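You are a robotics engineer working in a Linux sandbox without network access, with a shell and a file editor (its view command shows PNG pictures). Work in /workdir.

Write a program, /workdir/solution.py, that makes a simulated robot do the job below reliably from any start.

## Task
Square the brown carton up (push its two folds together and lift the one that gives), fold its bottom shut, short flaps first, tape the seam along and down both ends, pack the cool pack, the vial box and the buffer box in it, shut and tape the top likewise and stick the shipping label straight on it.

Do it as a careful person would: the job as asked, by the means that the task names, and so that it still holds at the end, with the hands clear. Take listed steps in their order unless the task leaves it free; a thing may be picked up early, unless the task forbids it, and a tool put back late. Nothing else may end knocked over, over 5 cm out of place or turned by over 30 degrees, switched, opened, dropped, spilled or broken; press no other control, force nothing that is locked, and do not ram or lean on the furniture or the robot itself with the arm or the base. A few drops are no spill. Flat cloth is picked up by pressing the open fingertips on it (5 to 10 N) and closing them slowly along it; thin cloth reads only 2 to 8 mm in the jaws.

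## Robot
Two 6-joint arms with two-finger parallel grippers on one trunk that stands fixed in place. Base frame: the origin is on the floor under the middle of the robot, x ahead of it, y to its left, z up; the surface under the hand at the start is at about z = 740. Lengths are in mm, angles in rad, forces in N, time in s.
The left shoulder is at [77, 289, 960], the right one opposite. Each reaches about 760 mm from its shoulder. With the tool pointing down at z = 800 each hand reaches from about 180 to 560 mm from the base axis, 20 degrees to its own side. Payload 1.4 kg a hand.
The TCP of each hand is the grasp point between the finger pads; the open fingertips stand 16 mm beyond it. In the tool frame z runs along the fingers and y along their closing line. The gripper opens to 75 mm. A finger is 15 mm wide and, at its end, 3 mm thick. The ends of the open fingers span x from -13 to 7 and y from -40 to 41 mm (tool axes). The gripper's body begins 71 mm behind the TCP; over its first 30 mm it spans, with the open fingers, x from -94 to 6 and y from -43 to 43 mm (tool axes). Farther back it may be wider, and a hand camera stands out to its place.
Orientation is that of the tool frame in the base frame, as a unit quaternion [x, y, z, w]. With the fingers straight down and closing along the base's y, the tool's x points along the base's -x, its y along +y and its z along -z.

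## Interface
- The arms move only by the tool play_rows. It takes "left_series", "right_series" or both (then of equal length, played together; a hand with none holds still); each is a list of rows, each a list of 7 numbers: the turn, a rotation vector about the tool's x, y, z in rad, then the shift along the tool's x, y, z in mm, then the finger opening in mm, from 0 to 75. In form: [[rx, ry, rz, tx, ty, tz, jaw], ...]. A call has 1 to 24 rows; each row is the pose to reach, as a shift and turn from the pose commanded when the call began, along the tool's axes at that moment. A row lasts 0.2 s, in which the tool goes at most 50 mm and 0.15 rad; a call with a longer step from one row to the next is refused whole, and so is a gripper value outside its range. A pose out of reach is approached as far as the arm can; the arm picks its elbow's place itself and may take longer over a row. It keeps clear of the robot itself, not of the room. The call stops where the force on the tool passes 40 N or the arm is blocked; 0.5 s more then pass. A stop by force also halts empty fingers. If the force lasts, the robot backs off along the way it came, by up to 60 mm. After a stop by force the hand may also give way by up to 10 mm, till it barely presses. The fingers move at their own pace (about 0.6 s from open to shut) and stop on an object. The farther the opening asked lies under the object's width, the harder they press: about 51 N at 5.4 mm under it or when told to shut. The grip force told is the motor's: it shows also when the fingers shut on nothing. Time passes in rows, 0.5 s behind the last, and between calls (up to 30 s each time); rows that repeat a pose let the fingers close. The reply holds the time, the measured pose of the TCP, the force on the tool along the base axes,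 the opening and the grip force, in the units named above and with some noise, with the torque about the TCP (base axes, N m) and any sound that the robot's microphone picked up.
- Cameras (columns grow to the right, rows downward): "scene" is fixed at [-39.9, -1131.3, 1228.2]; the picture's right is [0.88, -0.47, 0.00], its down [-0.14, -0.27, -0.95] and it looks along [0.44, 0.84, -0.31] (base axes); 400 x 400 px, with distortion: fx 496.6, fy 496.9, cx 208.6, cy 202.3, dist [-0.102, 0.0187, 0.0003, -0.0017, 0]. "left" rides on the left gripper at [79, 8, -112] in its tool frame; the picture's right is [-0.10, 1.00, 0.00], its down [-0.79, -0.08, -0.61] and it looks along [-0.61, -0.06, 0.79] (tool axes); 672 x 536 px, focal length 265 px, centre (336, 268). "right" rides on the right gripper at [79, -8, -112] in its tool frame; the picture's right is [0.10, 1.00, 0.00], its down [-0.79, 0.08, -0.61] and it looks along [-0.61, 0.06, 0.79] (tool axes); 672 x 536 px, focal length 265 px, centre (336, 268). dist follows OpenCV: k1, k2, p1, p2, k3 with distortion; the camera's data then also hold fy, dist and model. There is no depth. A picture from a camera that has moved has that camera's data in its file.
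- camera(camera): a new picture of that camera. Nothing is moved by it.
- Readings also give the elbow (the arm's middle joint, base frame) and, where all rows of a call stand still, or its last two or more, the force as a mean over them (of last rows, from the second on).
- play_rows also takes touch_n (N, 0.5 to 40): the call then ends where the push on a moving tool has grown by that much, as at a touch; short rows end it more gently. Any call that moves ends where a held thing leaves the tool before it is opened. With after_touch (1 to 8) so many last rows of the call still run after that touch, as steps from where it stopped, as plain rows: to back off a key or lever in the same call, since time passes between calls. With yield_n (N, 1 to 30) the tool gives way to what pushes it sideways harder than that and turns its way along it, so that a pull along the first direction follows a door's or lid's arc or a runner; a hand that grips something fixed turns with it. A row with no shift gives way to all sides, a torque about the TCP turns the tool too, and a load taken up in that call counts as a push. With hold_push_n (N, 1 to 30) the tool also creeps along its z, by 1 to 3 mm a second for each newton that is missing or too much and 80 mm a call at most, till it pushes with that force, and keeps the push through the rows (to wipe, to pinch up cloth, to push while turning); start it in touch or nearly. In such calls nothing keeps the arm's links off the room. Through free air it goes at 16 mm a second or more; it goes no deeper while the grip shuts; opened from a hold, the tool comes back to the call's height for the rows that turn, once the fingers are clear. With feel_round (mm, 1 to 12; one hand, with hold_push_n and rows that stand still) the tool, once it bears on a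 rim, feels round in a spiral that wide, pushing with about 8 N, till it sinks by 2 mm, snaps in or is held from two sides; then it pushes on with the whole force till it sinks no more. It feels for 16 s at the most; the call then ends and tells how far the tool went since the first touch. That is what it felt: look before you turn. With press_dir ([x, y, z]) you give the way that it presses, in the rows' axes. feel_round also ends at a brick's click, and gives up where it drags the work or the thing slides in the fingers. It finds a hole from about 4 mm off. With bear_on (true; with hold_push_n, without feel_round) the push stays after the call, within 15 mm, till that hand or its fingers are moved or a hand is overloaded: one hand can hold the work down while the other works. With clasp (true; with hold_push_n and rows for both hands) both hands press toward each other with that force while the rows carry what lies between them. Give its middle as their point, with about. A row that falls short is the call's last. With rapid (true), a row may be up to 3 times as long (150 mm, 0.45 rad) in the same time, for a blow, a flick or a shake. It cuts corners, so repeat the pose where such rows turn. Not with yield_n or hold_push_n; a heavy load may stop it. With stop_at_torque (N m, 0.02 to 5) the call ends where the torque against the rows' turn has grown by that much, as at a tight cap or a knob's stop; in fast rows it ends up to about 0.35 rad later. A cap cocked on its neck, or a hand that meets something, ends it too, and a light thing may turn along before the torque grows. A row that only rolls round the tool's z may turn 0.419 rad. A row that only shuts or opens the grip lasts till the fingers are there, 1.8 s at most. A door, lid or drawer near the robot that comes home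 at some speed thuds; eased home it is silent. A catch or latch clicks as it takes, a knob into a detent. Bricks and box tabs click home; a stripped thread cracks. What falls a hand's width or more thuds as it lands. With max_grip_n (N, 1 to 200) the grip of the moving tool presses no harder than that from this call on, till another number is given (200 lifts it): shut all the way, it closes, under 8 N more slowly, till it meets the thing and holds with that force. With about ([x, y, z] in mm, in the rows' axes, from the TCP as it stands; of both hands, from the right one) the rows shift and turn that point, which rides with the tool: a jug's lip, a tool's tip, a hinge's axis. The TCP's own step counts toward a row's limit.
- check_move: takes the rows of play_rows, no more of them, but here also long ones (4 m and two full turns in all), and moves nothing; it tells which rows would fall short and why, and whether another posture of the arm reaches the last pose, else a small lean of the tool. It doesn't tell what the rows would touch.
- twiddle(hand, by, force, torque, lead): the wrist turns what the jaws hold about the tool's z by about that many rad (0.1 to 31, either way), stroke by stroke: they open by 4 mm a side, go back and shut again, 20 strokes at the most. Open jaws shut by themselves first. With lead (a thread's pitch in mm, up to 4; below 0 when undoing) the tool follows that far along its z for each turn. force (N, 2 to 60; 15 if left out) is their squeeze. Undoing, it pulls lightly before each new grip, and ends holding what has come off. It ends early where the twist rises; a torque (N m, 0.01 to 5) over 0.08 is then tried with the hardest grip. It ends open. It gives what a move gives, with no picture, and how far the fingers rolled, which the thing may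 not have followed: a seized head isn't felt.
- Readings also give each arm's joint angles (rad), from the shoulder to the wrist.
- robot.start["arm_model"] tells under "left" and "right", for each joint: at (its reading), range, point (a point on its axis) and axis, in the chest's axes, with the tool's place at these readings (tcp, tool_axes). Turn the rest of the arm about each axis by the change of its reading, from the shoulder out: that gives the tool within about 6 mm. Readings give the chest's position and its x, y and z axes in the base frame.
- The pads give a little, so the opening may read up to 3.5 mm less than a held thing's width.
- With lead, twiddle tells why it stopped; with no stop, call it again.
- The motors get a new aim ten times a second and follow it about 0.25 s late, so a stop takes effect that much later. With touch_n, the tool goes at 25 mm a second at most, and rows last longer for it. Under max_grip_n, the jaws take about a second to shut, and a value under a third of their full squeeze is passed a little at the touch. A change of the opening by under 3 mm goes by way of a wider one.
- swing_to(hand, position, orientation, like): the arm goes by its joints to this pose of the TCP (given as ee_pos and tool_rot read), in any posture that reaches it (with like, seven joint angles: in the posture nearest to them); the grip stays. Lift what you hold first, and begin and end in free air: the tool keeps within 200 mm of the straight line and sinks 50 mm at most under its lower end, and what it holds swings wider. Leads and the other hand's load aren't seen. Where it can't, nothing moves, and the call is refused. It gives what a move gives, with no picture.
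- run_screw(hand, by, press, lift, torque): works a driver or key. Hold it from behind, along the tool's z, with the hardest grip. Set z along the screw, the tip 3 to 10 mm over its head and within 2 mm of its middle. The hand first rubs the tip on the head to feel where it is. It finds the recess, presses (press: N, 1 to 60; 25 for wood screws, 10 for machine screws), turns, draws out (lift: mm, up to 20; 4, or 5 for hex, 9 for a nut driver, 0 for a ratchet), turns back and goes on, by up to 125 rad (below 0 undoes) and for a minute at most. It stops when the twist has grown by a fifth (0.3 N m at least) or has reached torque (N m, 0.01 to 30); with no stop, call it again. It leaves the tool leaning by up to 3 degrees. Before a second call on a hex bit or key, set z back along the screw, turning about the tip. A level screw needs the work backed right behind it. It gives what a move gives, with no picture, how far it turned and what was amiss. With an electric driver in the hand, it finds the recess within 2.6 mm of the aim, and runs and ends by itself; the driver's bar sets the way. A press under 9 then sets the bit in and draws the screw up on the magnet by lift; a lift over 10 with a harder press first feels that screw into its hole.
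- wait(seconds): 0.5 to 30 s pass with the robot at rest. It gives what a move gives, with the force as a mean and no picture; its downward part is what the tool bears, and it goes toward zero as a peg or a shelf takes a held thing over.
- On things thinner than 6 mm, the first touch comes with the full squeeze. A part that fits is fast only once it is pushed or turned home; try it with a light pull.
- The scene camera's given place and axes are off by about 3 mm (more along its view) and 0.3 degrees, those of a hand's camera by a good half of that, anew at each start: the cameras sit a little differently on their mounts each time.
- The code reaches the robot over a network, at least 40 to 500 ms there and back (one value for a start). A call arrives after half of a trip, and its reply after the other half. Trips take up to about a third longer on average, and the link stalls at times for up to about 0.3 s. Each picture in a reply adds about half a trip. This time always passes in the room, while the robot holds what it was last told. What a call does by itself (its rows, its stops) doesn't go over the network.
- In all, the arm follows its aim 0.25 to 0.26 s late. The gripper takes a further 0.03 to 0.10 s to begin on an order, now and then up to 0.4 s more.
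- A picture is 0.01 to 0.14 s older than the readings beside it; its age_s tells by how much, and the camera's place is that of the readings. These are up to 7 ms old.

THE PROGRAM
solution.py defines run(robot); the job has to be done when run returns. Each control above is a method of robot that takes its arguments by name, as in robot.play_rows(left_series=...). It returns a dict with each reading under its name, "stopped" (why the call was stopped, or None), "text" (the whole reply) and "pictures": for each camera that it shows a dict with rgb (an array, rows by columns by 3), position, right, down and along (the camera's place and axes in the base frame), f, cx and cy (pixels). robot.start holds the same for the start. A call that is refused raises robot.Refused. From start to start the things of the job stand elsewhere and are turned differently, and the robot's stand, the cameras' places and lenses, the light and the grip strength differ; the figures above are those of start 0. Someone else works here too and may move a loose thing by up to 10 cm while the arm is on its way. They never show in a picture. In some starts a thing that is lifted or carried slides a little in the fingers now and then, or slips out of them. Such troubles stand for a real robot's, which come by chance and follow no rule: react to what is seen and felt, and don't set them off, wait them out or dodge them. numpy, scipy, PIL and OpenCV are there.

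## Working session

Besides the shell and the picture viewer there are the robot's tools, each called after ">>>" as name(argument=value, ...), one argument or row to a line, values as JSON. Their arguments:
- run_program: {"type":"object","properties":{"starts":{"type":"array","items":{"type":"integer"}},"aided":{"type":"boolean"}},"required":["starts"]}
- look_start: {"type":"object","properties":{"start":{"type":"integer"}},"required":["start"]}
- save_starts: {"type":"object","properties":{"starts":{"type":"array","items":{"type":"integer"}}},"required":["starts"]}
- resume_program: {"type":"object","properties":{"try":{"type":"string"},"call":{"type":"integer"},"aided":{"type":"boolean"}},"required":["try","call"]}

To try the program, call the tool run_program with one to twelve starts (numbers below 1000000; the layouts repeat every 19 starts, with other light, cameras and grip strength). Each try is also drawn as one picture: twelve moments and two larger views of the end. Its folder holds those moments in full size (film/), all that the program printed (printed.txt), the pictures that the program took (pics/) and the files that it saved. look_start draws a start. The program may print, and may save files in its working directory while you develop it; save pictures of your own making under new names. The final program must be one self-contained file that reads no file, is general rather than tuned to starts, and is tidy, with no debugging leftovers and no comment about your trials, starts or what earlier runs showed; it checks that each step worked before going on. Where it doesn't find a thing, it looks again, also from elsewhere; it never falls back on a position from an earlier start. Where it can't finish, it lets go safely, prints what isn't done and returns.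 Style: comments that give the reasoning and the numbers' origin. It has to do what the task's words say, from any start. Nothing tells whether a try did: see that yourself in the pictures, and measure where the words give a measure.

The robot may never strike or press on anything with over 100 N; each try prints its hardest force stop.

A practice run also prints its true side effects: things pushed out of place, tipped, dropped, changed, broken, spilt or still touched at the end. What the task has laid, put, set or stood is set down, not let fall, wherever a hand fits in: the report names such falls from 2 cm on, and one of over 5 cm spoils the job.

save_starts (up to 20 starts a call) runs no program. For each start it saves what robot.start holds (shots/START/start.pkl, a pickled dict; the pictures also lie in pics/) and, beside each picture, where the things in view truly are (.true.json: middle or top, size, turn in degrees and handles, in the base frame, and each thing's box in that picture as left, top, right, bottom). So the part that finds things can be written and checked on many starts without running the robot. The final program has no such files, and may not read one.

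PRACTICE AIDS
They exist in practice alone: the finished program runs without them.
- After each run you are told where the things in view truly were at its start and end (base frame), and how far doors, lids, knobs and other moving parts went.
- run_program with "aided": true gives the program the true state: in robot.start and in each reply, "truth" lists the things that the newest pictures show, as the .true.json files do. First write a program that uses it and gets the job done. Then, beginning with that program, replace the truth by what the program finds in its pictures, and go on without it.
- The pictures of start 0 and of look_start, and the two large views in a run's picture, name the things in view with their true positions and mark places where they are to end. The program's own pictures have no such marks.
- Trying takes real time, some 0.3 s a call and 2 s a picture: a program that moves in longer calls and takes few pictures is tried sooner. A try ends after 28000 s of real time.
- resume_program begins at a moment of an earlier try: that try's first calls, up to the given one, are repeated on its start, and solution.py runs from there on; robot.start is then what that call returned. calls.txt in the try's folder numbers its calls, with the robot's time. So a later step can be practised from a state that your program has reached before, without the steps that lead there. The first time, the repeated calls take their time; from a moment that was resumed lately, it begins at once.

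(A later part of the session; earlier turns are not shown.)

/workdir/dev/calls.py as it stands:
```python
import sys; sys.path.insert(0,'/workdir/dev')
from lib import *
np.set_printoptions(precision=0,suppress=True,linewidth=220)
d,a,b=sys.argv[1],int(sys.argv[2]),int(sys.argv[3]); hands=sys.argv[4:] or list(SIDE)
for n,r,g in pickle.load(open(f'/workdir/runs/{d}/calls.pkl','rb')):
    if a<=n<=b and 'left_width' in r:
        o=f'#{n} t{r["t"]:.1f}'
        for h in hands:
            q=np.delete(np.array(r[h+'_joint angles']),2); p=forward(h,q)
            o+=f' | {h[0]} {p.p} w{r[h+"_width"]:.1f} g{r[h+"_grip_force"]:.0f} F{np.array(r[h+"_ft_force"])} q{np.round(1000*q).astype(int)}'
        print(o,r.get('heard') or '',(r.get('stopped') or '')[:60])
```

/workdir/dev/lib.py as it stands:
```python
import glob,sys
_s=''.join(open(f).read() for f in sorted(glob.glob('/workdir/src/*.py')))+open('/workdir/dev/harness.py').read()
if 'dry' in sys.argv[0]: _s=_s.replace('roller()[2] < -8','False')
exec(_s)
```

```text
truly, parts that move: brown carton back bottom flap turns from 90 (shut) to 0 (open) degrees: 0 at the start, -0.6 to 90.8 on the way, 90 at the end; brown carton right bottom flap turns from 90 (shut) to 0 (open) degrees: -0 at the start, -0 to 145.1 on the way, 89.7 at the end; brown carton front bottom flap turns from 90 (shut) to 0 (open) degrees: 0 at the start, 0 to 90.8 on the way, 90 at the end; brown carton back wall turns from 90 (shut) to 0 (open) degrees: 178 at the start, 45 to 178 on the way, 90.3 at the end; brown carton left bottom flap turns from 90 (shut) to 0 (open) degrees: 0 at the start, 0 to 145.3 on the way, 89.7 at the end; brown carton left wall turns from 90 (shut) to 0 (open) degrees: 2 at the start, 2 to 135 on the way, 89.7 at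 the end; brown carton back top flap turns from 90 (shut) to 0 (open) degrees: 0 at the start, -2 to 90.4 on the way, 90.1 at the end; brown carton front top flap turns from 90 (shut) to 0 (open) degrees: 0 at the start, -1.5 to 90.3 on the way, 90.2 at the end
Trouble: the move was stopped: injected
Trouble: the move was stopped: injected
Trouble: the move was stopped: injected
Trouble: the move was stopped: injected
Trouble: the move was stopped: injected
Trouble: the move was stopped: stopped in row 1 (right hand): the force on the tool passed its limit at 40 N (the readings are from after the stop); the commanded pose is now the measured one
The carton is packed, taped and labelled.

start 67: the program ran to its end; ended at 1196 s after 544 calls; force stops 0; side effects: none; picture: runs/083_start67/film.png
truly, at the start (base frame, mm): brown carton middle [467.0, -68.0, 742.0], turned -68.0 degrees; cool pack middle [454.0, 350.0, 752.0], turned 169.0 degrees; brown carton inside top [426.0, -85.0, 818.0], turned -68.0 degrees; vial box middle [449.0, 132.0, 760.0], turned 132.0 degrees; buffer box middle [587.0, 269.0, 758.0], turned 32.0 degrees; shipping label middle [700.0, -329.0, 815.0], turned -106.0 degrees; red tape gun middle [524.0, -495.0, 769.0], turned -1.0 degrees; brown carton right bottom flap middle [459.0, -271.0, 744.0], turned to -0.0 degrees (shut 90.0, open 0.0); brown carton back bottom flap middle [442.0, -240.0, 751.0], turned to 0.0 degrees (shut 90.0, open 0.0); rotor bucket middle [625.0, -750.0, 784.0], turned -95.0 degrees; brown carton back wall middle [524.0, -207.0, 751.0], turned to 178.0 degrees (shut 90.0, open 0.0)
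truly, at the end (base frame, mm): brown carton middle [457.0, 12.0, 866.0], turned 93.0 degrees; brown carton inside top [381.0, 8.0, 911.0], turned 93.0 degrees; vial box middle [329.0, 334.0, 760.0], turned -90.0 degrees; shipping label middle [700.0, -329.0, 815.0], turned -106.0 degrees; brown carton right wall middle [374.0, 121.0, 866.0], turned to 89.2 degrees (shut 90.0, open 0.0); brown carton right bottom flap middle [376.0, 83.0, 912.0], turned to 92.1 degrees (shut 90.0, open 0.0); brown carton left wall middle [387.0, -103.0, 866.0], turned to 89.2 degrees (shut 90.0, open 0.0); brown carton left bottom flap middle [385.0, -65.0, 911.0], turned to 92.8 degrees (shut 90.0, open 0.0); brown carton right top flap middle [374.0, 121.0, 782.0], turned to -0.0 degrees (shut 90.0, open 0.0); red tape gun middle [619.0, -329.0, 769.0], turned 101.0 degrees; brown carton left top flap middle [387.0, -103.0, 782.0], turned to 0.0 degrees (shut 90.0, open 0.0); brown carton back bottom flap middle [342.0, 8.0, 917.0], turned to 90.4 degrees (shut 90.0, open 0.0); brown carton front bottom flap middle [419.0, 10.0, 917.0], turned to 90.5 degrees (shut 90.0, open 0.0); brown carton back wall middle [304.0, 6.0, 866.0], turned to 90.8 degrees (shut 90.0, open 0.0)
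truly, parts that move: brown carton right bottom flap turns from 90 (shut) to 0 (open) degrees: -0 at the start, -0 to 146.2 on the way, 92.1 at the end; brown carton back bottom flap turns from 90 (shut) to 0 (open) degrees: 0 at the start, -0.7 to 90.8 on the way, 90.4 at the end; brown carton back wall turns from 90 (shut) to 0 (open) degrees: 178 at the start, 45 to 178 on the way, 90.8 at the end; brown carton front bottom flap turns from 90 (shut) to 0 (open) degrees: 0 at the start, 0 to 90.6 on the way, 90.5 at the end; brown carton left bottom flap turns from 90 (shut) to 0 (open) degrees: 0 at the start, 0 to 144.1 on the way, 92.8 at the end; brown carton back top flap turns from 90 (shut) to 0 (open) degrees: 0 at the start, -0.2 to 2.8 on the way, -0.2 at the end; brown carton left wall turns from 90 (shut) to 0 (open) degrees: 2 at the start, 2 to 135 on the way, 89.2 at the end; brown carton front top flap turns from 90 (shut) to 0 (open) degrees: 0 at the start, -3.4 to 0.7 on the way, 0.3 at the end
Trouble: the move was stopped: injected
Trouble: the move was stopped: injected
Trouble: the tape gun has fallen where it cannot be picked up
Trouble: the tape gun has fallen where it cannot be picked up
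Trouble: the tape gun has fallen where it cannot be picked up
Trouble: the tape gun has fallen where it cannot be picked up
Trouble: the tape gun has fallen where it cannot be picked up
Trouble: the tape gun has fallen where it cannot be picked up
Trouble: the tape gun has fallen where it cannot be picked up
Trouble: the right arm does not reach [ 650. -399.  797.]
Trouble: the tape gun has fallen where it cannot be picked up
Trouble: the tape gun has fallen where it cannot be picked up
Trouble: the tape gun has fallen where it cannot be picked up
Trouble: the tape gun has fallen where it cannot be picked up
Trouble: the tape gun has fallen where it cannot be picked up
Trouble: the tape gun has fallen where it cannot be picked up
Trouble: the tape gun has fallen where it cannot be picked up
Not done: shutting and taping its bottom; turning it over; packing the three items; shutting and taping its top; sticking the label on; putting the tape gun back

start 69: the program ran to its end; ended at 2197 s after 945 calls; force stops 0; side effects: none; picture: runs/083_start69/film.png
truly, at the start (base frame, mm): brown carton middle [355.0, -95.0, 742.0], turned -86.0 degrees; cool pack middle [411.0, 135.0, 752.0], turned -164.0 degrees; brown carton inside top [310.0, -98.0, 818.0], turned -86.0 degrees; vial box middle [534.0, 123.0, 760.0], turned 83.0 degrees; buffer box middle [374.0, 248.0, 758.0], turned -18.0 degrees; shipping label middle [635.0, -395.0, 815.0], turned -101.0 degrees; brown carton back wall middle [365.0, -245.0, 751.0], turned to 178.0 degrees (shut 90.0, open 0.0); brown carton back bottom flap middle [276.0, -251.0, 751.0], turned to 0.0 degrees (shut 90.0, open 0.0); brown carton right wall middle [367.0, -280.0, 744.0], turned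 to 2.0 degrees (shut 90.0, open 0.0); brown carton right bottom flap middle [282.0, -286.0, 744.0], turned to -0.0 degrees (shut 90.0, open 0.0); brown carton back top flap middle [453.0, -239.0, 751.0], turned to 0.0 degrees (shut 90.0, open 0.0); brown carton right top flap middle [452.0, -275.0, 744.0], turned to -0.0 degrees (shut 90.0, open 0.0); brown carton front bottom flap middle [266.0, -101.0, 742.0], turned to 0.0 degrees (shut 90.0, open 0.0); brown carton left wall middle [353.0, -60.0, 748.0], turned to 2.0 degrees (shut 90.0, open 0.0); brown carton left bottom flap middle [268.0, -66.0, 748.0], turned to 0.0 degrees (shut 90.0, open 0.0); brown carton front top flap middle [444.0, -90.0, 742.0], turned to 0.0 degrees (shut 90.0, open 0.0)
truly, at the end (base frame, mm): brown carton middle [439.0, 26.0, 792.0], turned -87.0 degrees; shipping label middle [635.0, -395.0, 815.0], turned -101.0 degrees; red tape gun middle [436.0, -295.0, 789.0], turned 57.0 degrees; brown carton left wall middle [357.0, 133.0, 792.0], turned to 89.7 degrees (shut 90.0, open 0.0); brown carton left top flap middle [359.0, 95.0, 839.0], turned to 90.0 degrees (shut 90.0, open 0.0); brown carton right wall middle [368.0, -90.0, 792.0], turned to 89.7 degrees (shut 90.0, open 0.0); label feeder middle [661.0, -400.0, 777.0], turned -101.0 degrees; brown carton right top flap middle [366.0, -52.0, 839.0], turned to 90.0 degrees (shut 90.0, open 0.0); brown carton back top flap middle [324.0, 20.0, 843.0], turned to 89.9 degrees (shut 90.0, open 0.0); brown carton front top flap middle [401.0, 24.0, 843.0], turned to 90.3 degrees (shut 90.0, open 0.0)
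truly, parts that move: brown carton back wall turns from 90 (shut) to 0 (open) degrees: 178 at the start, 45 to 178 on the way, 90.3 at the end; brown carton back bottom flap turns from 90 (shut) to 0 (open) degrees: 0 at the start, -0.9 to 90.8 on the way, 90 at the end; brown carton right wall turns from 90 (shut) to 0 (open) degrees: 2 at the start, 2 to 135 on the way, 89.7 at the end; brown carton right bottom flap turns from 90 (shut) to 0 (open) degrees: -0 at the start, -0 to 148.4 on the way, 89.7 at the end; brown carton back top flap turns from 90 (shut) to 0 (open) degrees: 0 at the start, -0.9 to 90.3 on the way, 89.9 at the end; brown carton right top flap turns from 90 (shut) to 0 (open) degrees: -0 at the start, -0 to 101.2 on the way, 90 at the end; brown carton front bottom flap turns from 90 (shut) to 0 (open) degrees: 0 at the start, 0 to 90.7 on the way, 90 at the end; brown carton left wall turns from 90 (shut) to 0 (open) degrees: 2 at the start, 2 to 135 on the way, 89.7 at the end
Trouble: the move was stopped: injected
Trouble: the move was stopped: stopped in row 1 (right hand): the held thing left the tool; the commanded pose is now the measured one
Trouble: the move was stopped: stopped in row 4 (left hand): the held thing left the tool; the commanded pose is now the measured one
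Trouble: the move was stopped: injected
Trouble: the move was stopped: injected
Trouble: the move was stopped: injected
Trouble: the tape gun has fallen where it cannot be picked up
Trouble: the tape gun has fallen where it cannot be picked up
Trouble: the tape gun has fallen where it cannot be picked up
Trouble: the tape gun has fallen where it cannot be picked up
Trouble: the tape gun has fallen where it cannot be picked up
Trouble: the tape gun has fallen where it cannot be picked up
Trouble: the tape gun has fallen where it cannot be picked up
Trouble: the tape gun cannot be taken
Trouble: the tape gun has fallen where it cannot be picked up
Trouble: the tape gun has fallen where it cannot be picked up
Trouble: the tape gun has fallen where it cannot be picked up
Trouble: the tape gun has fallen where it cannot be picked up
Trouble: the tape gun has fallen where it cannot be picked up
Trouble: the tape gun has fallen where it cannot be picked up
Trouble: the tape gun has fallen where it cannot be picked up
Not done: shutting and taping its top; sticking the label on; putting the tape gun back

start 70: the program ran to its end; ended at 1469 s after 698 calls; force stops 0; side effects: sample carton left top is still touched; sample carton right top is still touched; picture: runs/083_start70/film.png
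truly, at the start (base frame, mm): brown carton middle [487.0, -41.0, 742.0], turned -93.0 degrees; cool pack middle [504.0, 305.0, 752.0], turned -142.0 degrees; brown carton inside top [442.0, -39.0, 818.0], turned -93.0 degrees; vial box middle [403.0, 155.0, 760.0], turned -135.0 degrees; buffer box middle [676.0, -153.0, 758.0], turned 75.0 degrees; shipping label middle [697.0, -350.0, 815.0], turned -123.0 degrees; brown carton back bottom flap middle [391.0, -187.0, 751.0], turned to 0.0 degrees (shut 90.0, open 0.0); brown carton left bottom flap middle [404.0, -2.0, 748.0], turned to 0.0 degrees (shut 90.0, open 0.0); brown carton front bottom flap middle [398.0, -37.0, 742.0], turned to 0.0 degrees (shut 90.0, open 0.0); brown carton back wall middle [480.0, -191.0, 751.0], turned to 178.0 degrees (shut 90.0, open 0.0); brown carton left wall middle [488.0, -6.0, 748.0], turned to 2.0 degrees (shut 90.0, open 0.0); brown carton back top flap middle [569.0, -195.0, 751.0], turned to 0.0 degrees (shut 90.0, open 0.0); brown carton left top flap middle [573.0, -10.0, 748.0], turned to 0.0 degrees (shut 90.0, open 0.0); brown carton front top flap middle [576.0, -45.0, 742.0], turned to 0.0 degrees (shut 90.0, open 0.0); red tape gun middle [486.0, -410.0, 769.0], turned 8.0 degrees
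truly, at the end (base frame, mm): cool pack middle [504.0, 305.0, 752.0], turned -142.0 degrees; vial box middle [351.0, 338.0, 760.0], turned -180.0 degrees; buffer box middle [676.0, -153.0, 758.0], turned 75.0 degrees; shipping label middle [697.0, -350.0, 815.0], turned -123.0 degrees; red tape gun middle [482.0, -409.0, 769.0], turned 8.0 degrees; brown carton left wall middle [292.0, -117.0, 820.0], turned to 89.5 degrees (shut 90.0, open 0.0); brown carton right wall middle [292.0, 107.0, 820.0], turned to 89.5 degrees (shut 90.0, open 0.0); brown carton left top flap middle [208.0, -117.0, 805.0], turned to 0.0 degrees (shut 90.0, open 0.0); brown carton right top flap middle [208.0, 107.0, 804.0], turned to 0.4 degrees (shut 90.0, open 0.0); brown carton back wall middle [277.0, -4.0, 896.0], turned to 90.5 degrees (shut 90.0, open 0.0); brown carton back bottom flap middle [337.0, -4.0, 868.0], turned to 85.5 degrees (shut 90.0, open 0.0); brown carton back top flap middle [190.0, -4.0, 879.0], turned to -0.4 degrees (shut 90.0, open 0.0)
truly, parts that move: brown carton back bottom flap turns from 90 (shut) to 0 (open) degrees: 0 at the start, -1 to 90.8 on the way, 85.5 at the end; brown carton left bottom flap turns from 90 (shut) to 0 (open) degrees: 0 at the start, 0 to 144.9 on the way, 89.6 at the end; brown carton front bottom flap turns from 90 (shut) to 0 (open) degrees: 0 at the start, 0 to 90.7 on the way, 88.4 at the end; brown carton back wall turns from 90 (shut) to 0 (open) degrees: 178 at the start, 45 to 178 on the way, 90.5 at the end; brown carton left wall turns from 90 (shut) to 0 (open) degrees: 2 at the start, 2 to 135 on the way, 89.5 at the end; brown carton back top flap turns from 90 (shut) to 0 (open) degrees: 0 at the start,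 -1.6 to 2.5 on the way, -0.4 at the end; brown carton left top flap turns from 90 (shut) to 0 (open) degrees: 0 at the start, 0 to 0 on the way, 0 at the end; brown carton front top flap turns from 90 (shut) to 0 (open) degrees: 0 at the start, -1.6 to 0.7 on the way, 0.3 at the end
Trouble: the move was stopped: injected
Trouble: the move was stopped: injected
Trouble: the carton does not stand as it should
Trouble: the carton does not stand as it should
Trouble: the carton does not stand as it should
Trouble: the carton does not stand as it should
Trouble: the carton does not stand as it should
Trouble: the carton does not stand as it should
Trouble: the carton does not stand as it should
Trouble: the carton does not stand as it should
Not done: turning it over; packing the three items; shutting and taping its top; sticking the label on

start 72: the program ran to its end; ended at 1048 s after 468 calls; force stops 0; side effects: none; picture: runs/083_start72/film.png
truly, at the start (base frame, mm): brown carton middle [372.0, -136.0, 742.0], turned -69.0 degrees; cool pack middle [387.0, 201.0, 752.0], turned -125.0 degrees; brown carton inside top [330.0, -152.0, 818.0], turned -69.0 degrees; vial box middle [321.0, 57.0, 760.0], turned -23.0 degrees; buffer box middle [508.0, 124.0, 758.0], turned 127.0 degrees; shipping label middle [568.0, -421.0, 815.0], turned -88.0 degrees; brown carton back bottom flap middle [342.0, -308.0, 751.0], turned to 0.0 degrees (shut 90.0, open 0.0); brown carton front bottom flap middle [289.0, -167.0, 742.0], turned to 0.0 degrees (shut 90.0, open 0.0); brown carton left bottom flap middle [280.0, -133.0, 748.0], turned to 0.0 degrees (shut 90.0, open 0.0); brown carton back wall middle [425.0, -276.0, 751.0], turned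 to 178.0 degrees (shut 90.0, open 0.0); brown carton left wall middle [359.0, -103.0, 748.0], turned to 2.0 degrees (shut 90.0, open 0.0); brown carton left top flap middle [439.0, -73.0, 748.0], turned to 0.0 degrees (shut 90.0, open 0.0); brown carton back top flap middle [508.0, -244.0, 751.0], turned to 0.0 degrees (shut 90.0, open 0.0); brown carton front top flap middle [455.0, -104.0, 742.0], turned to 0.0 degrees (shut 90.0, open 0.0); label feeder middle [594.0, -420.0, 777.0], turned -88.0 degrees; red tape gun middle [407.0, -591.0, 769.0], turned 13.0 degrees
truly, at the end (base frame, mm): brown carton middle [311.0, -2.0, 866.0], turned -87.0 degrees; cool pack middle [386.0, 215.0, 752.0], turned -126.0 degrees; brown carton inside top [388.0, 2.0, 911.0], turned -87.0 degrees; vial box middle [561.0, 236.0, 760.0], turned 90.0 degrees; buffer box middle [299.0, 255.0, 758.0], turned 90.0 degrees; shipping label middle [568.0, -421.0, 815.0], turned -88.0 degrees; red tape gun middle [419.0, -431.0, 789.0], turned -132.0 degrees; brown carton left wall middle [383.0, 111.0, 866.0], turned to 88.4 degrees (shut 90.0, open 0.0); brown carton right wall middle [394.0, -112.0, 866.0], turned to 88.4 degrees (shut 90.0, open 0.0); label feeder middle [594.0, -420.0, 777.0], turned -88.0 degrees; brown carton right bottom flap middle [393.0, -74.0, 914.0], turned to 88.3 degrees (shut 90.0, open 0.0); brown carton left bottom flap middle [383.0, 73.0, 914.0], turned to 88.8 degrees (shut 90.0, open 0.0); brown carton right top flap middle [394.0, -112.0, 782.0], turned to -0.0 degrees (shut 90.0, open 0.0); brown carton left top flap middle [383.0, 111.0, 782.0], turned to 0.0 degrees (shut 90.0, open 0.0); brown carton front bottom flap middle [342.0, -1.0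, 940.0], turned to 52.9 degrees (shut 90.0, open 0.0); brown carton back bottom flap middle [434.0, 0.0, 940.0], turned to 53.2 degrees (shut 90.0, open 0.0)
truly, parts that move: brown carton back bottom flap turns from 90 (shut) to 0 (open) degrees: 0 at the start, -0.2 to 90.3 on the way, 53.2 at the end; brown carton front bottom flap turns from 90 (shut) to 0 (open) degrees: 0 at the start, 0 to 89.9 on the way, 52.9 at the end; brown carton left bottom flap turns from 90 (shut) to 0 (open) degrees: 0 at the start, 0 to 146.7 on the way, 88.8 at the end; brown carton back wall turns from 90 (shut) to 0 (open) degrees: 178 at the start, 45 to 178 on the way, 91.6 at the end; brown carton left wall turns from 90 (shut) to 0 (open) degrees: 2 at the start, 2 to 135 on the way, 88.4 at the end; brown carton left top flap turns from 90 (shut) to 0 (open) degrees: 0 at the start, 0 to 0 on the way, 0 at the end; brown carton back top flap turns from 90 (shut) to 0 (open) degrees: 0 at the start, 0 to 3 on the way, 1.6 at the end; brown carton front top flap turns from 90 (shut) to 0 (open) degrees: 0 at the start, -1.6 to 0.1 on the way, -0.5 at the end
Trouble: the move was stopped: injected
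Trouble: the tape gun has fallen where it cannot be picked up
Trouble: the tape gun has fallen where it cannot be picked up
Trouble: the tape gun has fallen where it cannot be picked up
Trouble: the tape gun has fallen where it cannot be picked up
Trouble: the tape gun has fallen where it cannot be picked up
Trouble: the tape gun has fallen where it cannot be picked up
Trouble: the tape gun has fallen where it cannot be picked up
Trouble: the tape gun cannot be taken
Trouble: the tape gun has fallen where it cannot be picked up
Trouble: the tape gun has fallen where it cannot be picked up
Trouble: the tape gun has fallen where it cannot be picked up
Trouble: the tape gun has fallen where it cannot be picked up
Trouble: the tape gun has fallen where it cannot be picked up
Trouble: the tape gun has fallen where it cannot be picked up
Trouble: the tape gun has fallen where it cannot be picked up
Not done: shutting and taping its bottom; turning it over; packing the three items; shutting and taping its top; sticking the label on; putting the tape gun back

start 73: the program ran to its end; ended at 1368 s after 570 calls; force stops 0; side effects: none; picture: runs/083_start73/film.png
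truly, at the start (base frame, mm): brown carton middle [427.0, -33.0, 742.0], turned -91.0 degrees; cool pack middle [492.0, 188.0, 752.0], turned -75.0 degrees; brown carton inside top [383.0, -31.0, 818.0], turned -91.0 degrees; vial box middle [369.0, 183.0, 760.0], turned 97.0 degrees; buffer box middle [597.0, 214.0, 758.0], turned -46.0 degrees; shipping label middle [680.0, -328.0, 815.0], turned -94.0 degrees; brown carton back bottom flap middle [335.0, -180.0, 751.0], turned to 0.0 degrees (shut 90.0, open 0.0); brown carton right bottom flap middle [338.0, -216.0, 744.0], turned to -0.0 degrees (shut 90.0, open 0.0); brown carton back wall middle [424.0, -182.0, 751.0], turned to 178.0 degrees (shut 90.0, open 0.0); brown carton front bottom flap middle [339.0, -30.0, 742.0], turned to 0.0 degrees (shut 90.0, open 0.0); brown carton right wall middle [423.0, -218.0, 744.0], turned to 2.0 degrees (shut 90.0, open 0.0); brown carton left bottom flap middle [343.0, 5.0, 748.0], turned to 0.0 degrees (shut 90.0, open 0.0); brown carton left wall middle [428.0, 3.0, 748.0], turned to 2.0 degrees (shut 90.0, open 0.0); brown carton back top flap middle [513.0, -184.0, 751.0], turned to 0.0 degrees (shut 90.0, open 0.0); brown carton right top flap middle [508.0, -219.0, 744.0], turned to -0.0 degrees (shut 90.0, open 0.0); brown carton front top flap middle [516.0, -35.0, 742.0], turned to 0.0 degrees (shut 90.0, open 0.0)
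truly, at the end (base frame, mm): brown carton middle [458.0, 3.0, 866.0], turned 95.0 degrees; brown carton inside top [382.0, -3.0, 911.0], turned 95.0 degrees; vial box middle [341.0, 351.0, 760.0], turned 90.0 degrees; shipping label middle [680.0, -328.0, 815.0], turned -94.0 degrees; red tape gun middle [491.0, -451.0, 789.0], turned 125.0 degrees; brown carton right wall middle [372.0, 110.0, 866.0], turned to 89.0 degrees (shut 90.0, open 0.0); brown carton left wall middle [391.0, -113.0, 866.0], turned to 89.0 degrees (shut 90.0, open 0.0); brown carton right bottom flap middle [375.0, 72.0, 911.0], turned to 92.6 degrees (shut 90.0, open 0.0); brown carton left bottom flap middle [388.0, -75.0, 911.0], turned to 93.9 degrees (shut 90.0, open 0.0); brown carton right top flap middle [373.0, 110.0, 782.0], turned to -0.0 degrees (shut 90.0, open 0.0); brown carton left top flap middle [391.0, -113.0, 782.0], turned to 0.0 degrees (shut 90.0, open 0.0); brown carton back bottom flap middle [343.0, -4.0, 917.0], turned to 90.3 degrees (shut 90.0, open 0.0); brown carton front bottom flap middle [420.0, 0.0, 917.0], turned to 90.5 degrees (shut 90.0, open 0.0); brown carton back wall middle [305.0, -7.0, 866.0], turned to 91.0 degrees (shut 90.0, open 0.0)
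truly, parts that move: brown carton back bottom flap turns from 90 (shut) to 0 (open) degrees: 0 at the start, -0.8 to 90.9 on the way, 90.3 at the end; brown carton right bottom flap turns from 90 (shut) to 0 (open) degrees: -0 at the start, -0 to 146.2 on the way, 92.6 at the end; brown carton back wall turns from 90 (shut) to 0 (open) degrees: 178 at the start, 45 to 178 on the way, 91 at the end; brown carton front bottom flap turns from 90 (shut) to 0 (open) degrees: 0 at the start, 0 to 90.6 on the way, 90.5 at the end; brown carton right wall turns from 90 (shut) to 0 (open) degrees: 2 at the start, 2 to 135 on the way, 89 at the end; brown carton left bottom flap turns from 90 (shut) to 0 (open) degrees: 0 at the start, 0 to 146.3 on the way, 93.9 at the end; brown carton left wall turns from 90 (shut) to 0 (open) degrees: 2 at the start, 2 to 135 on the way, 89 at the end; brown carton back top flap turns from 90 (shut) to 0 (open) degrees: 0 at the start, 0 to 2.6 on the way, 0.6 at the end
Trouble: the move was stopped: injected
Trouble: the move was stopped: injected
Trouble: the move was stopped: injected
Trouble: the move was stopped: injected
Trouble: the tape gun has fallen where it cannot be picked up
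Trouble: the tape gun has fallen where it cannot be picked up
Trouble: the tape gun has fallen where it cannot be picked up
Trouble: the tape gun has fallen where it cannot be picked up
Trouble: the tape gun has fallen where it cannot be picked up
Trouble: the tape gun cannot be taken
Trouble: the tape gun has fallen where it cannot be picked up
Trouble: the tape gun has fallen where it cannot be picked up
Trouble: the tape gun has fallen where it cannot be picked up
Trouble: the tape gun has fallen where it cannot be picked up
Trouble: the tape gun has fallen where it cannot be picked up
Trouble: the tape gun has fallen where it cannot be picked up
Trouble: the tape gun has fallen where it cannot be picked up
Not done: shutting and taping its bottom; turning it over; packing the three items; shutting and taping its top; sticking the label on; putting the tape gun back

start 74: the program ran to its end; ended at 2742 s after 1378 calls; force stops 1, the hardest at 40 N; side effects: none; picture: runs/083_start74/film.png
truly, at the start (base frame, mm): brown carton middle [393.0, -149.0, 742.0], turned -77.0 degrees; cool pack middle [232.0, 78.0, 752.0], turned 159.0 degrees; brown carton inside top [350.0, -159.0, 818.0], turned -77.0 degrees; vial box middle [474.0, 169.0, 760.0], turned 21.0 degrees; buffer box middle [362.0, 43.0, 758.0], turned -100.0 degrees; shipping label middle [538.0, -459.0, 815.0], turned -87.0 degrees; brown carton back bottom flap middle [340.0, -315.0, 751.0], turned to 0.0 degrees (shut 90.0, open 0.0); brown carton front bottom flap middle [307.0, -169.0, 742.0], turned to 0.0 degrees (shut 90.0, open 0.0); brown carton left bottom flap middle [302.0, -134.0, 748.0], turned to 0.0 degrees (shut 90.0, open 0.0); brown carton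 right bottom flap middle [352.0, -348.0, 744.0], turned to -0.0 degrees (shut 90.0, open 0.0); brown carton back wall middle [427.0, -295.0, 751.0], turned to 178.0 degrees (shut 90.0, open 0.0); brown carton left wall middle [385.0, -115.0, 748.0], turned to 2.0 degrees (shut 90.0, open 0.0); brown carton right wall middle [435.0, -329.0, 744.0], turned to 2.0 degrees (shut 90.0, open 0.0); brown carton back top flap middle [514.0, -275.0, 751.0], turned to 0.0 degrees (shut 90.0, open 0.0); brown carton front top flap middle [480.0, -129.0, 742.0], turned to 0.0 degrees (shut 90.0, open 0.0); brown carton left top flap middle [468.0, -95.0, 748.0], turned to 0.0 degrees (shut 90.0, open 0.0)
truly, at the end (base frame, mm): brown carton middle [441.0, 26.0, 792.0], turned -88.0 degrees; shipping label middle [330.0, 23.0, 845.0], turned 2.0 degrees; red tape gun middle [335.0, -591.0, 769.0], turned 8.0 degrees; label feeder middle [564.0, -458.0, 777.0], turned -87.0 degrees; brown carton left wall middle [360.0, 133.0, 792.0], turned to 89.0 degrees (shut 90.0, open 0.0); brown carton left top flap middle [362.0, 95.0, 839.0], turned to 89.8 degrees (shut 90.0, open 0.0); brown carton right wall middle [369.0, -90.0, 792.0], turned to 89.0 degrees (shut 90.0, open 0.0); brown carton right top flap middle [367.0, -52.0, 839.0], turned to 89.8 degrees (shut 90.0, open 0.0); brown carton back top flap middle [326.0, 19.0, 843.0], turned to 89.9 degrees (shut 90.0, open 0.0); brown carton front top flap middle [403.0, 24.0, 843.0], turned to 90.1 degrees (shut 90.0, open 0.0)
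truly, parts that move: brown carton back bottom flap turns from 90 (shut) to 0 (open) degrees: 0 at the start, -1.7 to 90.5 on the way, 90 at the end; brown carton front bottom flap turns from 90 (shut) to 0 (open) degrees: 0 at the start, 0 to 90.4 on the way, 90 at the end; brown carton left bottom flap turns from 90 (shut) to 0 (open) degrees: 0 at the start, 0 to 143.8 on the way, 89.7 at the end; brown carton right bottom flap turns from 90 (shut) to 0 (open) degrees: -0 at the start, -0 to 143.1 on the way, 89.7 at the end; brown carton back wall turns from 90 (shut) to 0 (open) degrees: 178 at the start, 45 to 178 on the way, 91 at the end; brown carton left wall turns from 90 (shut) to 0 (open) degrees: 2 at the start, 2 to 135 on the way, 89 at the end; brown carton right wall turns from 90 (shut) to 0 (open) degrees: 2 at the start, 2 to 135 on the way, 89 at the end; brown carton back top flap turns from 90 (shut) to 0 (open) degrees: 0 at the start, -2.4 to 90.4 on the way, 89.9 at the end
Trouble: the move was stopped: injected
Trouble: the tape gun cannot be taken
Trouble: the move was stopped: injected
Trouble: the move was stopped: injected
Trouble: the move was stopped: injected
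Trouble: a hand does not get to its place
Trouble in getting clear: the move was stopped: injected
Trouble: a hand does not get to its place
Trouble in getting clear: the move was stopped: stopped in row 1 (right hand): the force on the tool passed its limit at 40 N (the readings are from after the stop); the commanded pose is now the measured one
The carton is packed, taped and labelled.
```

```bash
cd /workdir; for s in 63 67 69 72 73; do echo == $s; awk '/INJECT/{l=NR} {a[NR]=$0} END{for(i=l;i<l+14;i++)print a[i]}' runs/083_start$s/log.txt | cut -c1-210; done
```

```text
== 63
#329 t618    INJECT tape gun [370.0, -510.6, 971.8] 0.0
#331 t619  FAILED the move was stopped: injected play:434 < move:438 < tape_half:2162 < seal:2264 < seal_bottom:2884
#331 t619  > let_go 
#339 t634  = measure (from 336) stilts [383.6   3. ] 3.2° s0.94 sk -0.9 fl [90. 90. 91. 88.] | err [-0.4 -3.   0.1] 0.1° walls 89.2 b 93,92,90,90 t 0,0,0,0
#339 t634  > recover_gun  
#339 t634    > search  tape gun [ 368.3 -499.7  740. ] 
#343 t642    = search roll [ 406.9 -565. ] 112.9° s0.61 | true {'centre': [379.0, -572.0, 789.0], 'yaw': 113.0, 'tilt': 90}
#343 t642    > search  tape gun [ 406.9 -565.   739.7] 
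#347 t652    = search roll [ 407. -564.] 112.9° s0.57 | true {'centre': [379.0, -572.0, 789.0], 'yaw': 113.0, 'tilt': 90}
#347 t652    > roll_gun  
#347 t652    = roll_gun False
#347 t652    > shift_carton 
#347 t652    = shift_carton False
#347 t652  FAILED the tape gun has fallen where it cannot be picked up recover_gun:2752 < seal_bottom:2881
== 67
#363 t739    INJECT tape gun [395.0, -196.9, 1211.1] 0.0
#365 t741  FAILED the move was stopped: injected play:434 < move:438 < tape_half:2187 < seal:2264 < seal_bottom:2884
#365 t741  > let_go 
#370 t752  = measure (from 367) stilts [380.3  12.1] 2.9° s0.99 sk -0.6 fl [90. 90. 90. 89.] | err [-0.2  3.1  0.5] -0.4° walls 89.2 b 92,92,90,90 t 0,0,0,0
#370 t752  > recover_gun  
#370 t752    > search  tape gun [ 425.  -205.4  740. ] 
#374 t759    = search [ 618.8 -328.9] 101.7° s0.94 | err [-0.2  0.1] 0.7°
#374 t759    > search  tape gun [ 618.8 -328.9  739.9] 
#378 t769    = search [ 617.7 -328. ] 101.4° s0.95 | err [-1.3  1. ] 0.4°
#378 t769    > roll_gun  
#378 t769    = roll_gun False
#378 t769    > shift_carton 
#378 t769    = shift_carton False
#378 t769  FAILED the tape gun has fallen where it cannot be picked up recover_gun:2752 < seal_bottom:2881
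== 69
#806 t1750    INJECT tape gun [390.1, -359.4, 1028.7] 0.0
#808 t1752  FAILED the move was stopped: injected play:434 < move:438 < tape_half:2162 < seal:2264 < seal_top:2905
#808 t1752  > let_go 
#813 t1763  > recover_gun  
#813 t1763    > search  tape gun [ 397. -363.  740.] 
#817 t1768    = search roll [ 459.7 -312.2] 56.7° s0.75 | true {'centre': [436.0, -295.0, 789.0], 'yaw': 57.0, 'tilt': 90}
#817 t1768    > search  tape gun [ 459.7 -312.2  739.8] 
#821 t1778    = search side [ 461.7 -314.4] 55.7° s0.74 | true {'centre': [436.0, -295.0, 789.0], 'yaw': 57.0, 'tilt': 90}
#821 t1778    > roll_gun  
#821 t1778    = roll_gun False
#821 t1778    > shift_carton 
#821 t1778    = shift_carton False
#821 t1778  FAILED the tape gun has fallen where it cannot be picked up recover_gun:2752 < seal_top:2903
#821 t1778  > let_go 
== 72
#268 t530    INJECT tape gun [401.5, -294.6, 1120.6] 0.0
#270 t532  FAILED the move was stopped: injected play:434 < move:438 < tape_half:2164 < seal:2270 < seal_bottom:2884
#270 t532  > let_go 
#278 t548  = measure (from 275) stilts [388.9  -0.3] 2.8° s0.88 sk -1.6 fl [90. 90. 53. 58.] | err [ 0.4  0.2 -0.3] -0.0° walls 88.4 b 88,88,52,53 t 0,0,0,1
#278 t548  > recover_gun  
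#278 t548    > search  tape gun [ 436.3 -308.5  740. ] 
#294 t592    = search hub [ 273.1 -294.1] 89.2° s0.40 | true {'centre': [273.0, -294.0, 767.0], 'yaw': 91.0, 'tilt': 176}
#294 t592    > search  tape gun [ 273.1 -294.1  739.8] 
#298 t604    = search hub [ 273.1 -293.2] 89.5° s0.51 | true {'centre': [273.0, -294.0, 767.0], 'yaw': 91.0, 'tilt': 176}
#298 t604    > roll_gun  
#298 t604      > pick  tape gun right [-64.  18.  29.]@-0 60.0
#300 t612        = refind tape gun (from 300) hub [ 273.4 -293.4] 90.0° s0.59 | true {'centre': [273.0, -294.0, 767.0], 'yaw': 91.0, 'tilt': 176}
#304 t616        confirm tape gun s0.59 [0.6 0.6] s0.59 [0.6 0.6] ||  true {'centre': [273.0, -
#310 t626      = pick True
== 73
#434 t949    INJECT tape gun [427.9, -412.4, 1013.1] 0.0
#436 t952  FAILED the move was stopped: injected play:434 < move:438 < tape_half:2162 < seal:2264 < seal_bottom:2884
#436 t952  > let_go 
#444 t969  = measure (from 441) stilts [381.4   1.6] 4.5° s0.98 sk -0.7 fl [90. 90. 90. 89.] | err [-0.1  3.1  0.6] -0.3° walls 89.0 b 93,92,90,90 t 0,0,0,0
#444 t969  > recover_gun  
#444 t969    > search  tape gun [ 430.8 -399.8  740. ] 
#448 t980    = search roll [ 513.6 -431.3] 125.5° s0.68 | true {'centre': [491.0, -451.0, 789.0], 'yaw': 125.0, 'tilt': 90}
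#448 t980    > search  tape gun [ 513.6 -431.3  739.8] 
#452 t991    = search roll [ 513.8 -430.7] 125.0° s0.58 | true {'centre': [491.0, -451.0, 789.0], 'yaw': 125.0, 'tilt': 90}
#452 t991    > roll_gun  
#452 t991    = roll_gun False
#452 t991    > shift_carton 
#452 t991    = shift_carton False
#452 t991  FAILED the tape gun has fallen where it cannot be picked up recover_gun:2752 < seal_bottom:2881
```

```bash
cd /workdir; grep -n "STEP turn_over" -A22 runs/083_start70/log.txt | cut -c1-230
```

```text
121:#394 t720  STEP turn_over
122-#397 t722  = measure (from 394) stilts [381.3   2.5] 4.1° s0.97 sk -0.2 fl [90. 90. 91. 88.] | err [-2.2  3.   0.2] 0.3° walls 89.7 b 93,93,90,90 t 0,0,0,0
123-#397 t722  > clasp 
124-#401 t730    confirm carton s0.96 [ 2.7 -0.2] s0.96 [ 2.7 -0.2] ||  err [-2.2  3.   0.2] 0.3°
125-#446 t838  FAILED the carton does not stand as it should search_box:1603 < measure:1617 < measure_taped:2221 < tip_till:2874 < turn_over:2889
126-#446 t838  > let_go 
127-#491 t958  FAILED the carton does not stand as it should search_box:1603 < measure:1617 < measure_taped:2221 < turn_over:2888
128-#491 t958  > let_go 
129-#536 t1074  FAILED the carton does not stand as it should search_box:1603 < measure:1617 < measure_taped:2221 < turn_over:2888
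130-#536 t1074  > let_go 
131-#576 t1181  FAILED the carton does not stand as it should search_box:1603 < measure:1617 < measure_taped:2221 < turn_over:2888
132-#576 t1181  > let_go 
133-#593 t1224  FAILED the carton does not stand as it should search_box:1603 < measure:1617 < measure_taped:2221 < turn_over:2888
134-#593 t1224  > let_go 
135-#633 t1333  FAILED the carton does not stand as it should search_box:1603 < measure:1617 < measure_taped:2221 < turn_over:2888
136-#633 t1333  > let_go 
137-#650 t1376  FAILED the carton does not stand as it should search_box:1603 < measure:1617 < measure_taped:2221 < turn_over:2888
138-#650 t1376  > let_go 
139-#667 t1421  FAILED the carton does not stand as it should search_box:1603 < measure:1617 < measure_taped:2221 < turn_over:2888
140-#667 t1421  > let_go 
141-#668 t1427  STEP return_gun
142-#672 t1431  = refind tape gun (from 672) [ 434.  -472.1] 70.8° s0.95 | err [-2.  -0.1] 0.8°
143-#672 t1431  > pick  tape gun right [-76. -18.  28.]@180 60.0
```

View /workdir/runs/083_start70/film.png

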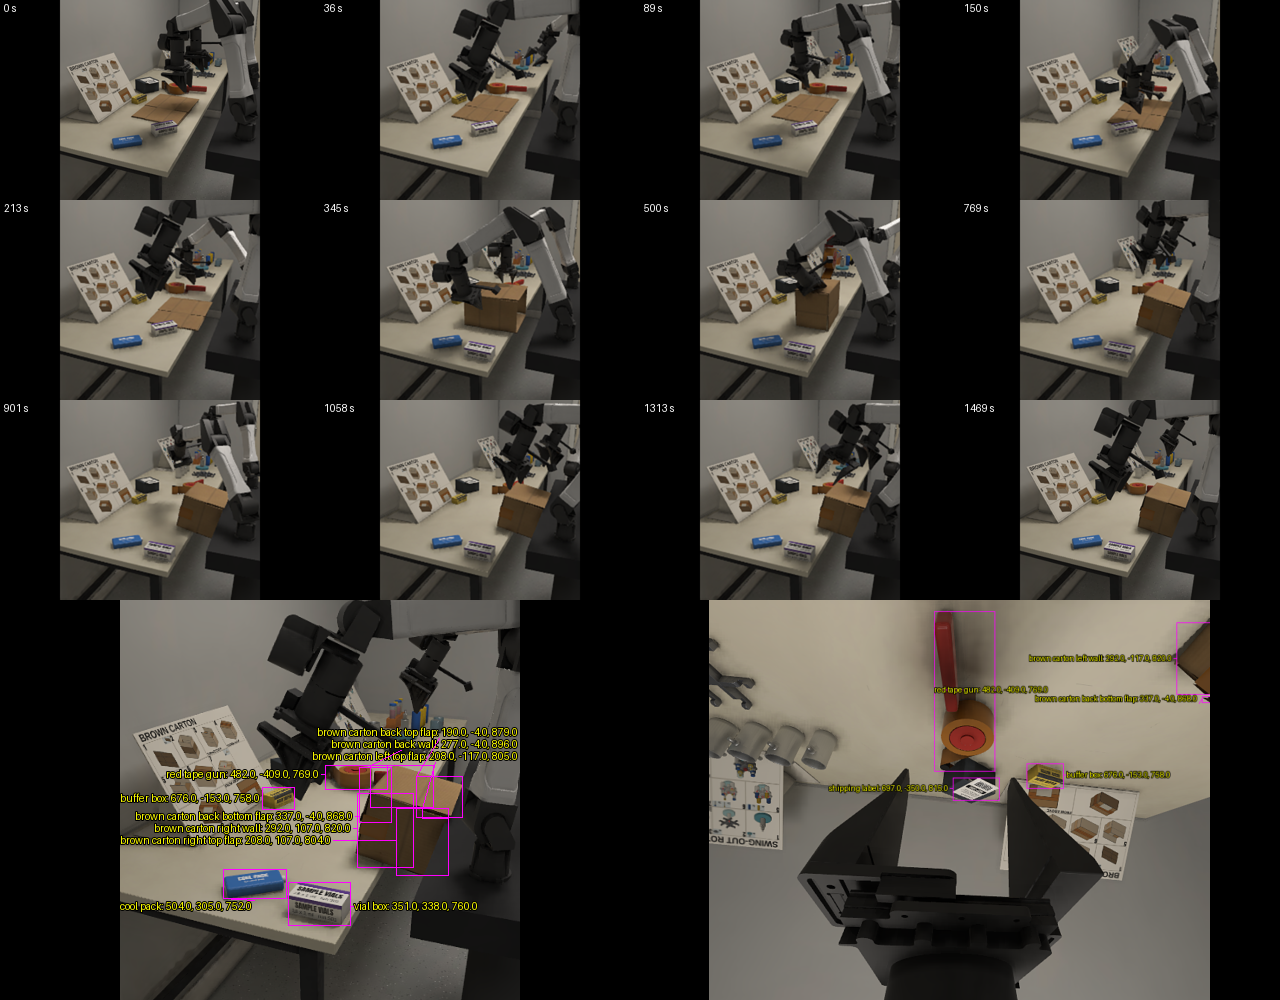

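```bash
cd /workdir; python3 dev/calls.py 083_start70 397 412 left; python3 dev/calls.py 083_start70 397 412 right; sed -n 398,414p runs/083_start70/calls.txt | cut -c1-200; grep -n "def clasp" -B2 -A48 src/i_carton.py | sed -n 1,110p; grep -n "places" runs/083_start70/log.txt
```

```text
#398 t726.4 | l [348. 139. 963.] w74.6 g0 F[3. 0. 2.] q[ 175 -131 2234  396  866   31]  
#399 t730.2 | l [334. 149. 973.] w74.6 g0 F[ 5. -0.  0.] q[ -44 -168 2716 -328  593 1607]  
#402 t732.7 | l [333. 132. 884.] w74.6 g0 F[1. 2. 3.] q[   35   372  2843 -1061   658  1698]  
#403 t733.8 | l [332. 131. 883.] w74.6 g0 F[0. 1. 1.] q[   40   384  2845 -1080   658  1705]  
#404 t734.8 | l [336. 131. 887.] w74.6 g0 F[-2.  0.  1.] q[   38   375  2840 -1087   663  1703]  
#405 t735.8 | l [334. 131. 884.] w74.6 g0 F[-1. -0.  2.] q[   40   382  2841 -1080   658  1702]  
#406 t737.9 | l [337. 124. 885.] w74.5 g0 F[-0. 16.  4.] q[   73   412  2843 -1162   695  1749]  
#407 t743.3 | l [399. 135. 869.] w74.4 g0 F[-7.  9.  4.] q[   9  864 1616 1304  600 1590]  
#408 t746.2 | l [401. 150. 848.] w74.7 g0 F[-4. -2.  2.] q[ -38  948 1595 1314  593 1536]  
#409 t747.9 | l [402. 174. 906.] w74.7 g0 F[ 4.  1. -2.] q[-105  651 1773 1134  607 1433]  
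#410 t752.0 | l [339. 162. 948.] w74.7 g0 F[ 3. -1. -1.] q[ 103  314 1759 1115  850  -31]  
#411 t755.8 | l [ 373.  158. 1025.] w74.7 g0 F[ 2. -0. -0.] q[  326   -47  1742  1100  1110 -1597]  
#398 t726.4 | r [ 355. -130.  951.] w74.8 g0 F[1. 1. 4.] q[ 209  -82 2229  351  864  -94]  
#399 t730.2 | r [ 347. -145.  957.] w74.8 g0 F[-1. -0.  2.] q[ -37   14 2592 -293  513 1344]  
#402 t732.7 | r [ 346. -128.  867.] w74.8 g0 F[ 0. -4.  2.] q[  26  480 2690 -939  557 1447]  
#403 t733.8 | r [ 348. -131.  882.] w74.8 g0 F[-1. -0. -4.] q[   9  426 2684 -897  522 1457]  
#404 t734.8 | r [ 354. -133.  887.] w74.8 g0 F[-1.  0. -3.] q[   2  415 2662 -873  518 1457]  
#405 t735.8 | r [ 350. -134.  885.] w74.8 g0 F[ 3.  2. -3.] q[  -2  415 2679 -878  515 1464]  
#406 t737.9 | r [ 355. -127.  884.] w74.7 g0 F[ -0. -13.   1.] q[  28  445 2688 -991  559 1517]  
#407 t743.3 | r [ 408. -118.  879.] w74.7 g0 F[ -6. -10.   1.] q[  47  752 1742 1040  532 1733]  
#408 t746.2 | r [ 407. -136.  857.] w74.8 g0 F[-4.  2.  2.] q[  -5  840 1719 1082  534 1646]  
#409 t747.9 | r [ 404. -159.  921.] w74.8 g0 F[ 4. -0. -0.] q[ -66  536 1873  937  574 1497]  
#410 t752.0 | r [ 341. -137.  935.] w74.8 g0 F[ 2. -0. -0.] q[ 194  248 1861  911  888   14]  
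#411 t755.8 | r [ 369. -126. 1024.] w74.8 g0 F[2. 0. 0.] q[  457  -110  1843   930  1197 -1527]  
398 726.4 s play_rows
399 730.2 s play_rows
400 730.3 s camera
401 730.5 s camera
402 732.7 s play_rows
403 733.8 s play_rows
404 734.8 s play_rows
405 735.8 s play_rows
406 737.9 s play_rows
407 743.3 s play_rows
408 746.2 s play_rows
409 747.9 s play_rows
410 752.0 s play_rows
411 755.8 s play_rows
412 755.9 s camera
413 756.1 s camera
414 760.8 s play_rows
153-
154-
155:def clasp_pose(arm, box, goal, share, gap=0.0, lift=0.0, swing=-56.0):
156-    """Both open fingertips on an end wall, a share of the way from box to goal. The wrist leans
157-    32 degrees off the wall's normal: at first toward `swing` degrees ahead of the vertical."""
158-    angle = share * np.pi / 2 * (goal.stance != box.stance)
159-    between = box.frame.toward(goal.frame, share)
160-    height = (box.middle.p[2] - TABLE) * np.cos(angle) + (goal.middle.p[2] - TABLE) * np.sin(angle) + lift
161-    wrist = ry(angle + rad(swing)) @ (0, arm.side * np.cos(rad(32)), np.sin(rad(32)))
162-    place = ry(angle) @ CLASP_SHIFT[box.stance] + (0, arm.side * (LONG + BOARD + gap), height)
163-    return pointing(between, place, axes(-wrist, -arm.side * Y), vec(-9, 0, 16))
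164-
165-
166:def clasp_swing(arm, box, goal):
167-    """The joints' least room and the swing that gives the most: a quarter turn takes nearly the
168-    whole range of the wrist's pitch."""
169-    def room(swing):
170-        return min(arm.room(clasp_pose(arm, box, goal, *stage, swing))
171-                   for stage in ((0, 22, 0), (0, 0, 0), (0, 0, 22), (0.5, 0, 22), (1, 0, 22), (1, 22, 0)))
172-    return max((room(swing), swing) for swing in (range(-66, -43, 2) if goal.stance != box.stance else range(-40, 21, 5)))
173-
174-
175:def clasp(body, goal):
176-    """Lifts the carton between both hands and sets it down as the goal: in the same stance, or
177-    turned a quarter with its near side up."""
178-    box = body.things['carton']
179-    swings = {arm: clasp_swing(arm, box, goal)[1] for arm in body.both}
180-
181-    def at(arm, share, gap, lift=0):
182-        return clasp_pose(arm, box, goal, share, gap, lift, swings[arm])
183-
184-    def squeeze(rows):
185-        body.press({arm: (TIP, [(at(arm, share, gap, lift), box.frame.toward(goal.frame, share).R @ (0, -arm.side * force, 0))
186-                                for share, gap, lift, force in rows]) for arm in body.both})
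187-
188-    travel(body, {arm: at(arm, 0, 30, 90) for arm in body.both}, OPEN)
189-    confirm(body, 'carton', *body.both)
190-    body.move({arm: [at(arm, 0, 22), at(arm, 0, 12)] for arm in body.both}, 22)
191-    body.settle(*body.both)
192-    squeeze([(0, gap, 0, force) for gap, force in ((6, 0), (2, 0), (0, 2), (0, 4), (0, 6), (0, 7), (0, 7))])
193-    body.things['carton'] = goal
194-    squeeze([(0, 0, lift, 7) for lift in (8, 16, 22)] + [(share, 0, 22, 7) for share in np.linspace(0.04, 1, 21)])
195-    squeeze([(1, 0, lift, 7) for lift in (15, 9, 4, 0, -3, -3)]
196-            + [(1, gap, 0, force) for gap, force in ((0, 4), (0, 1), (5, 0), (15, 0), (22, 0))])
197-    body.move({arm: [Pose(at(arm, 1, 45, 60).p, at(arm, 0.75, 45).R)] for arm in body.both})
198-
199-
200-def steer_pose(arm, lid, point, normal, off=0.0, up=0.0):
201-    """The shut fingers reaching 24 mm below a wall's upper edge and touching that at a point of
202-    the lid; the right hand takes the opposite point."""
203-    normal = lid.R @ normal * arm.side
204-    point = lid @ (point * arm.side) + normal * off + up * Z
205-    turn = arm.eased(Pose(point, leaning(25 * arm.side)), 0.25).R
206-    ends, roots = np.stack([finger_corners(0, side).reshape(2, 4, 3) for side in (-1, 1)], axis=1).reshape(2, 8, 3) @ turn.T
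207-    level = ends[:, 2].min() + 24
208-    rim = ends + (roots - ends) * ((level - ends[:, 2]) / (roots - ends)[:, 2])[:, None]
209-    place = point - rim.mean(axis=0)
210-    return Pose(place - normal * ((place + np.vstack([ends, rim]) - point) @ normal).min(), turn)
211-
212-
213-def steer(body, place, turn, point, normal):
214-    """Turns the carton and slides it to a place, squeezed with 4.5 N between two fingertips."""
215-    box = body.things['carton']
216-    end = box.moved(Pose(place, rz(box.frame.yaw + turn)))
217-
218-    def squeeze(rows):
219-        lids = [box.lid.toward(end.lid, t) for t, _, _ in rows]
220-        body.press({arm: (TIP, [(steer_pose(arm, lid, point, normal, off), -force * arm.side * unit(lid.R @ (unit(point) + normal)))
221-                                for lid, (_, off, force) in zip(lids, rows)]) for arm in body.both})
222-
223-    travel(body, {arm: steer_pose(arm, box.lid, point, normal, 25, 60) for arm in body.both}, 0)
2:#70 t119  places [388.   0. 740.] [378. -85. 740.]@0
```

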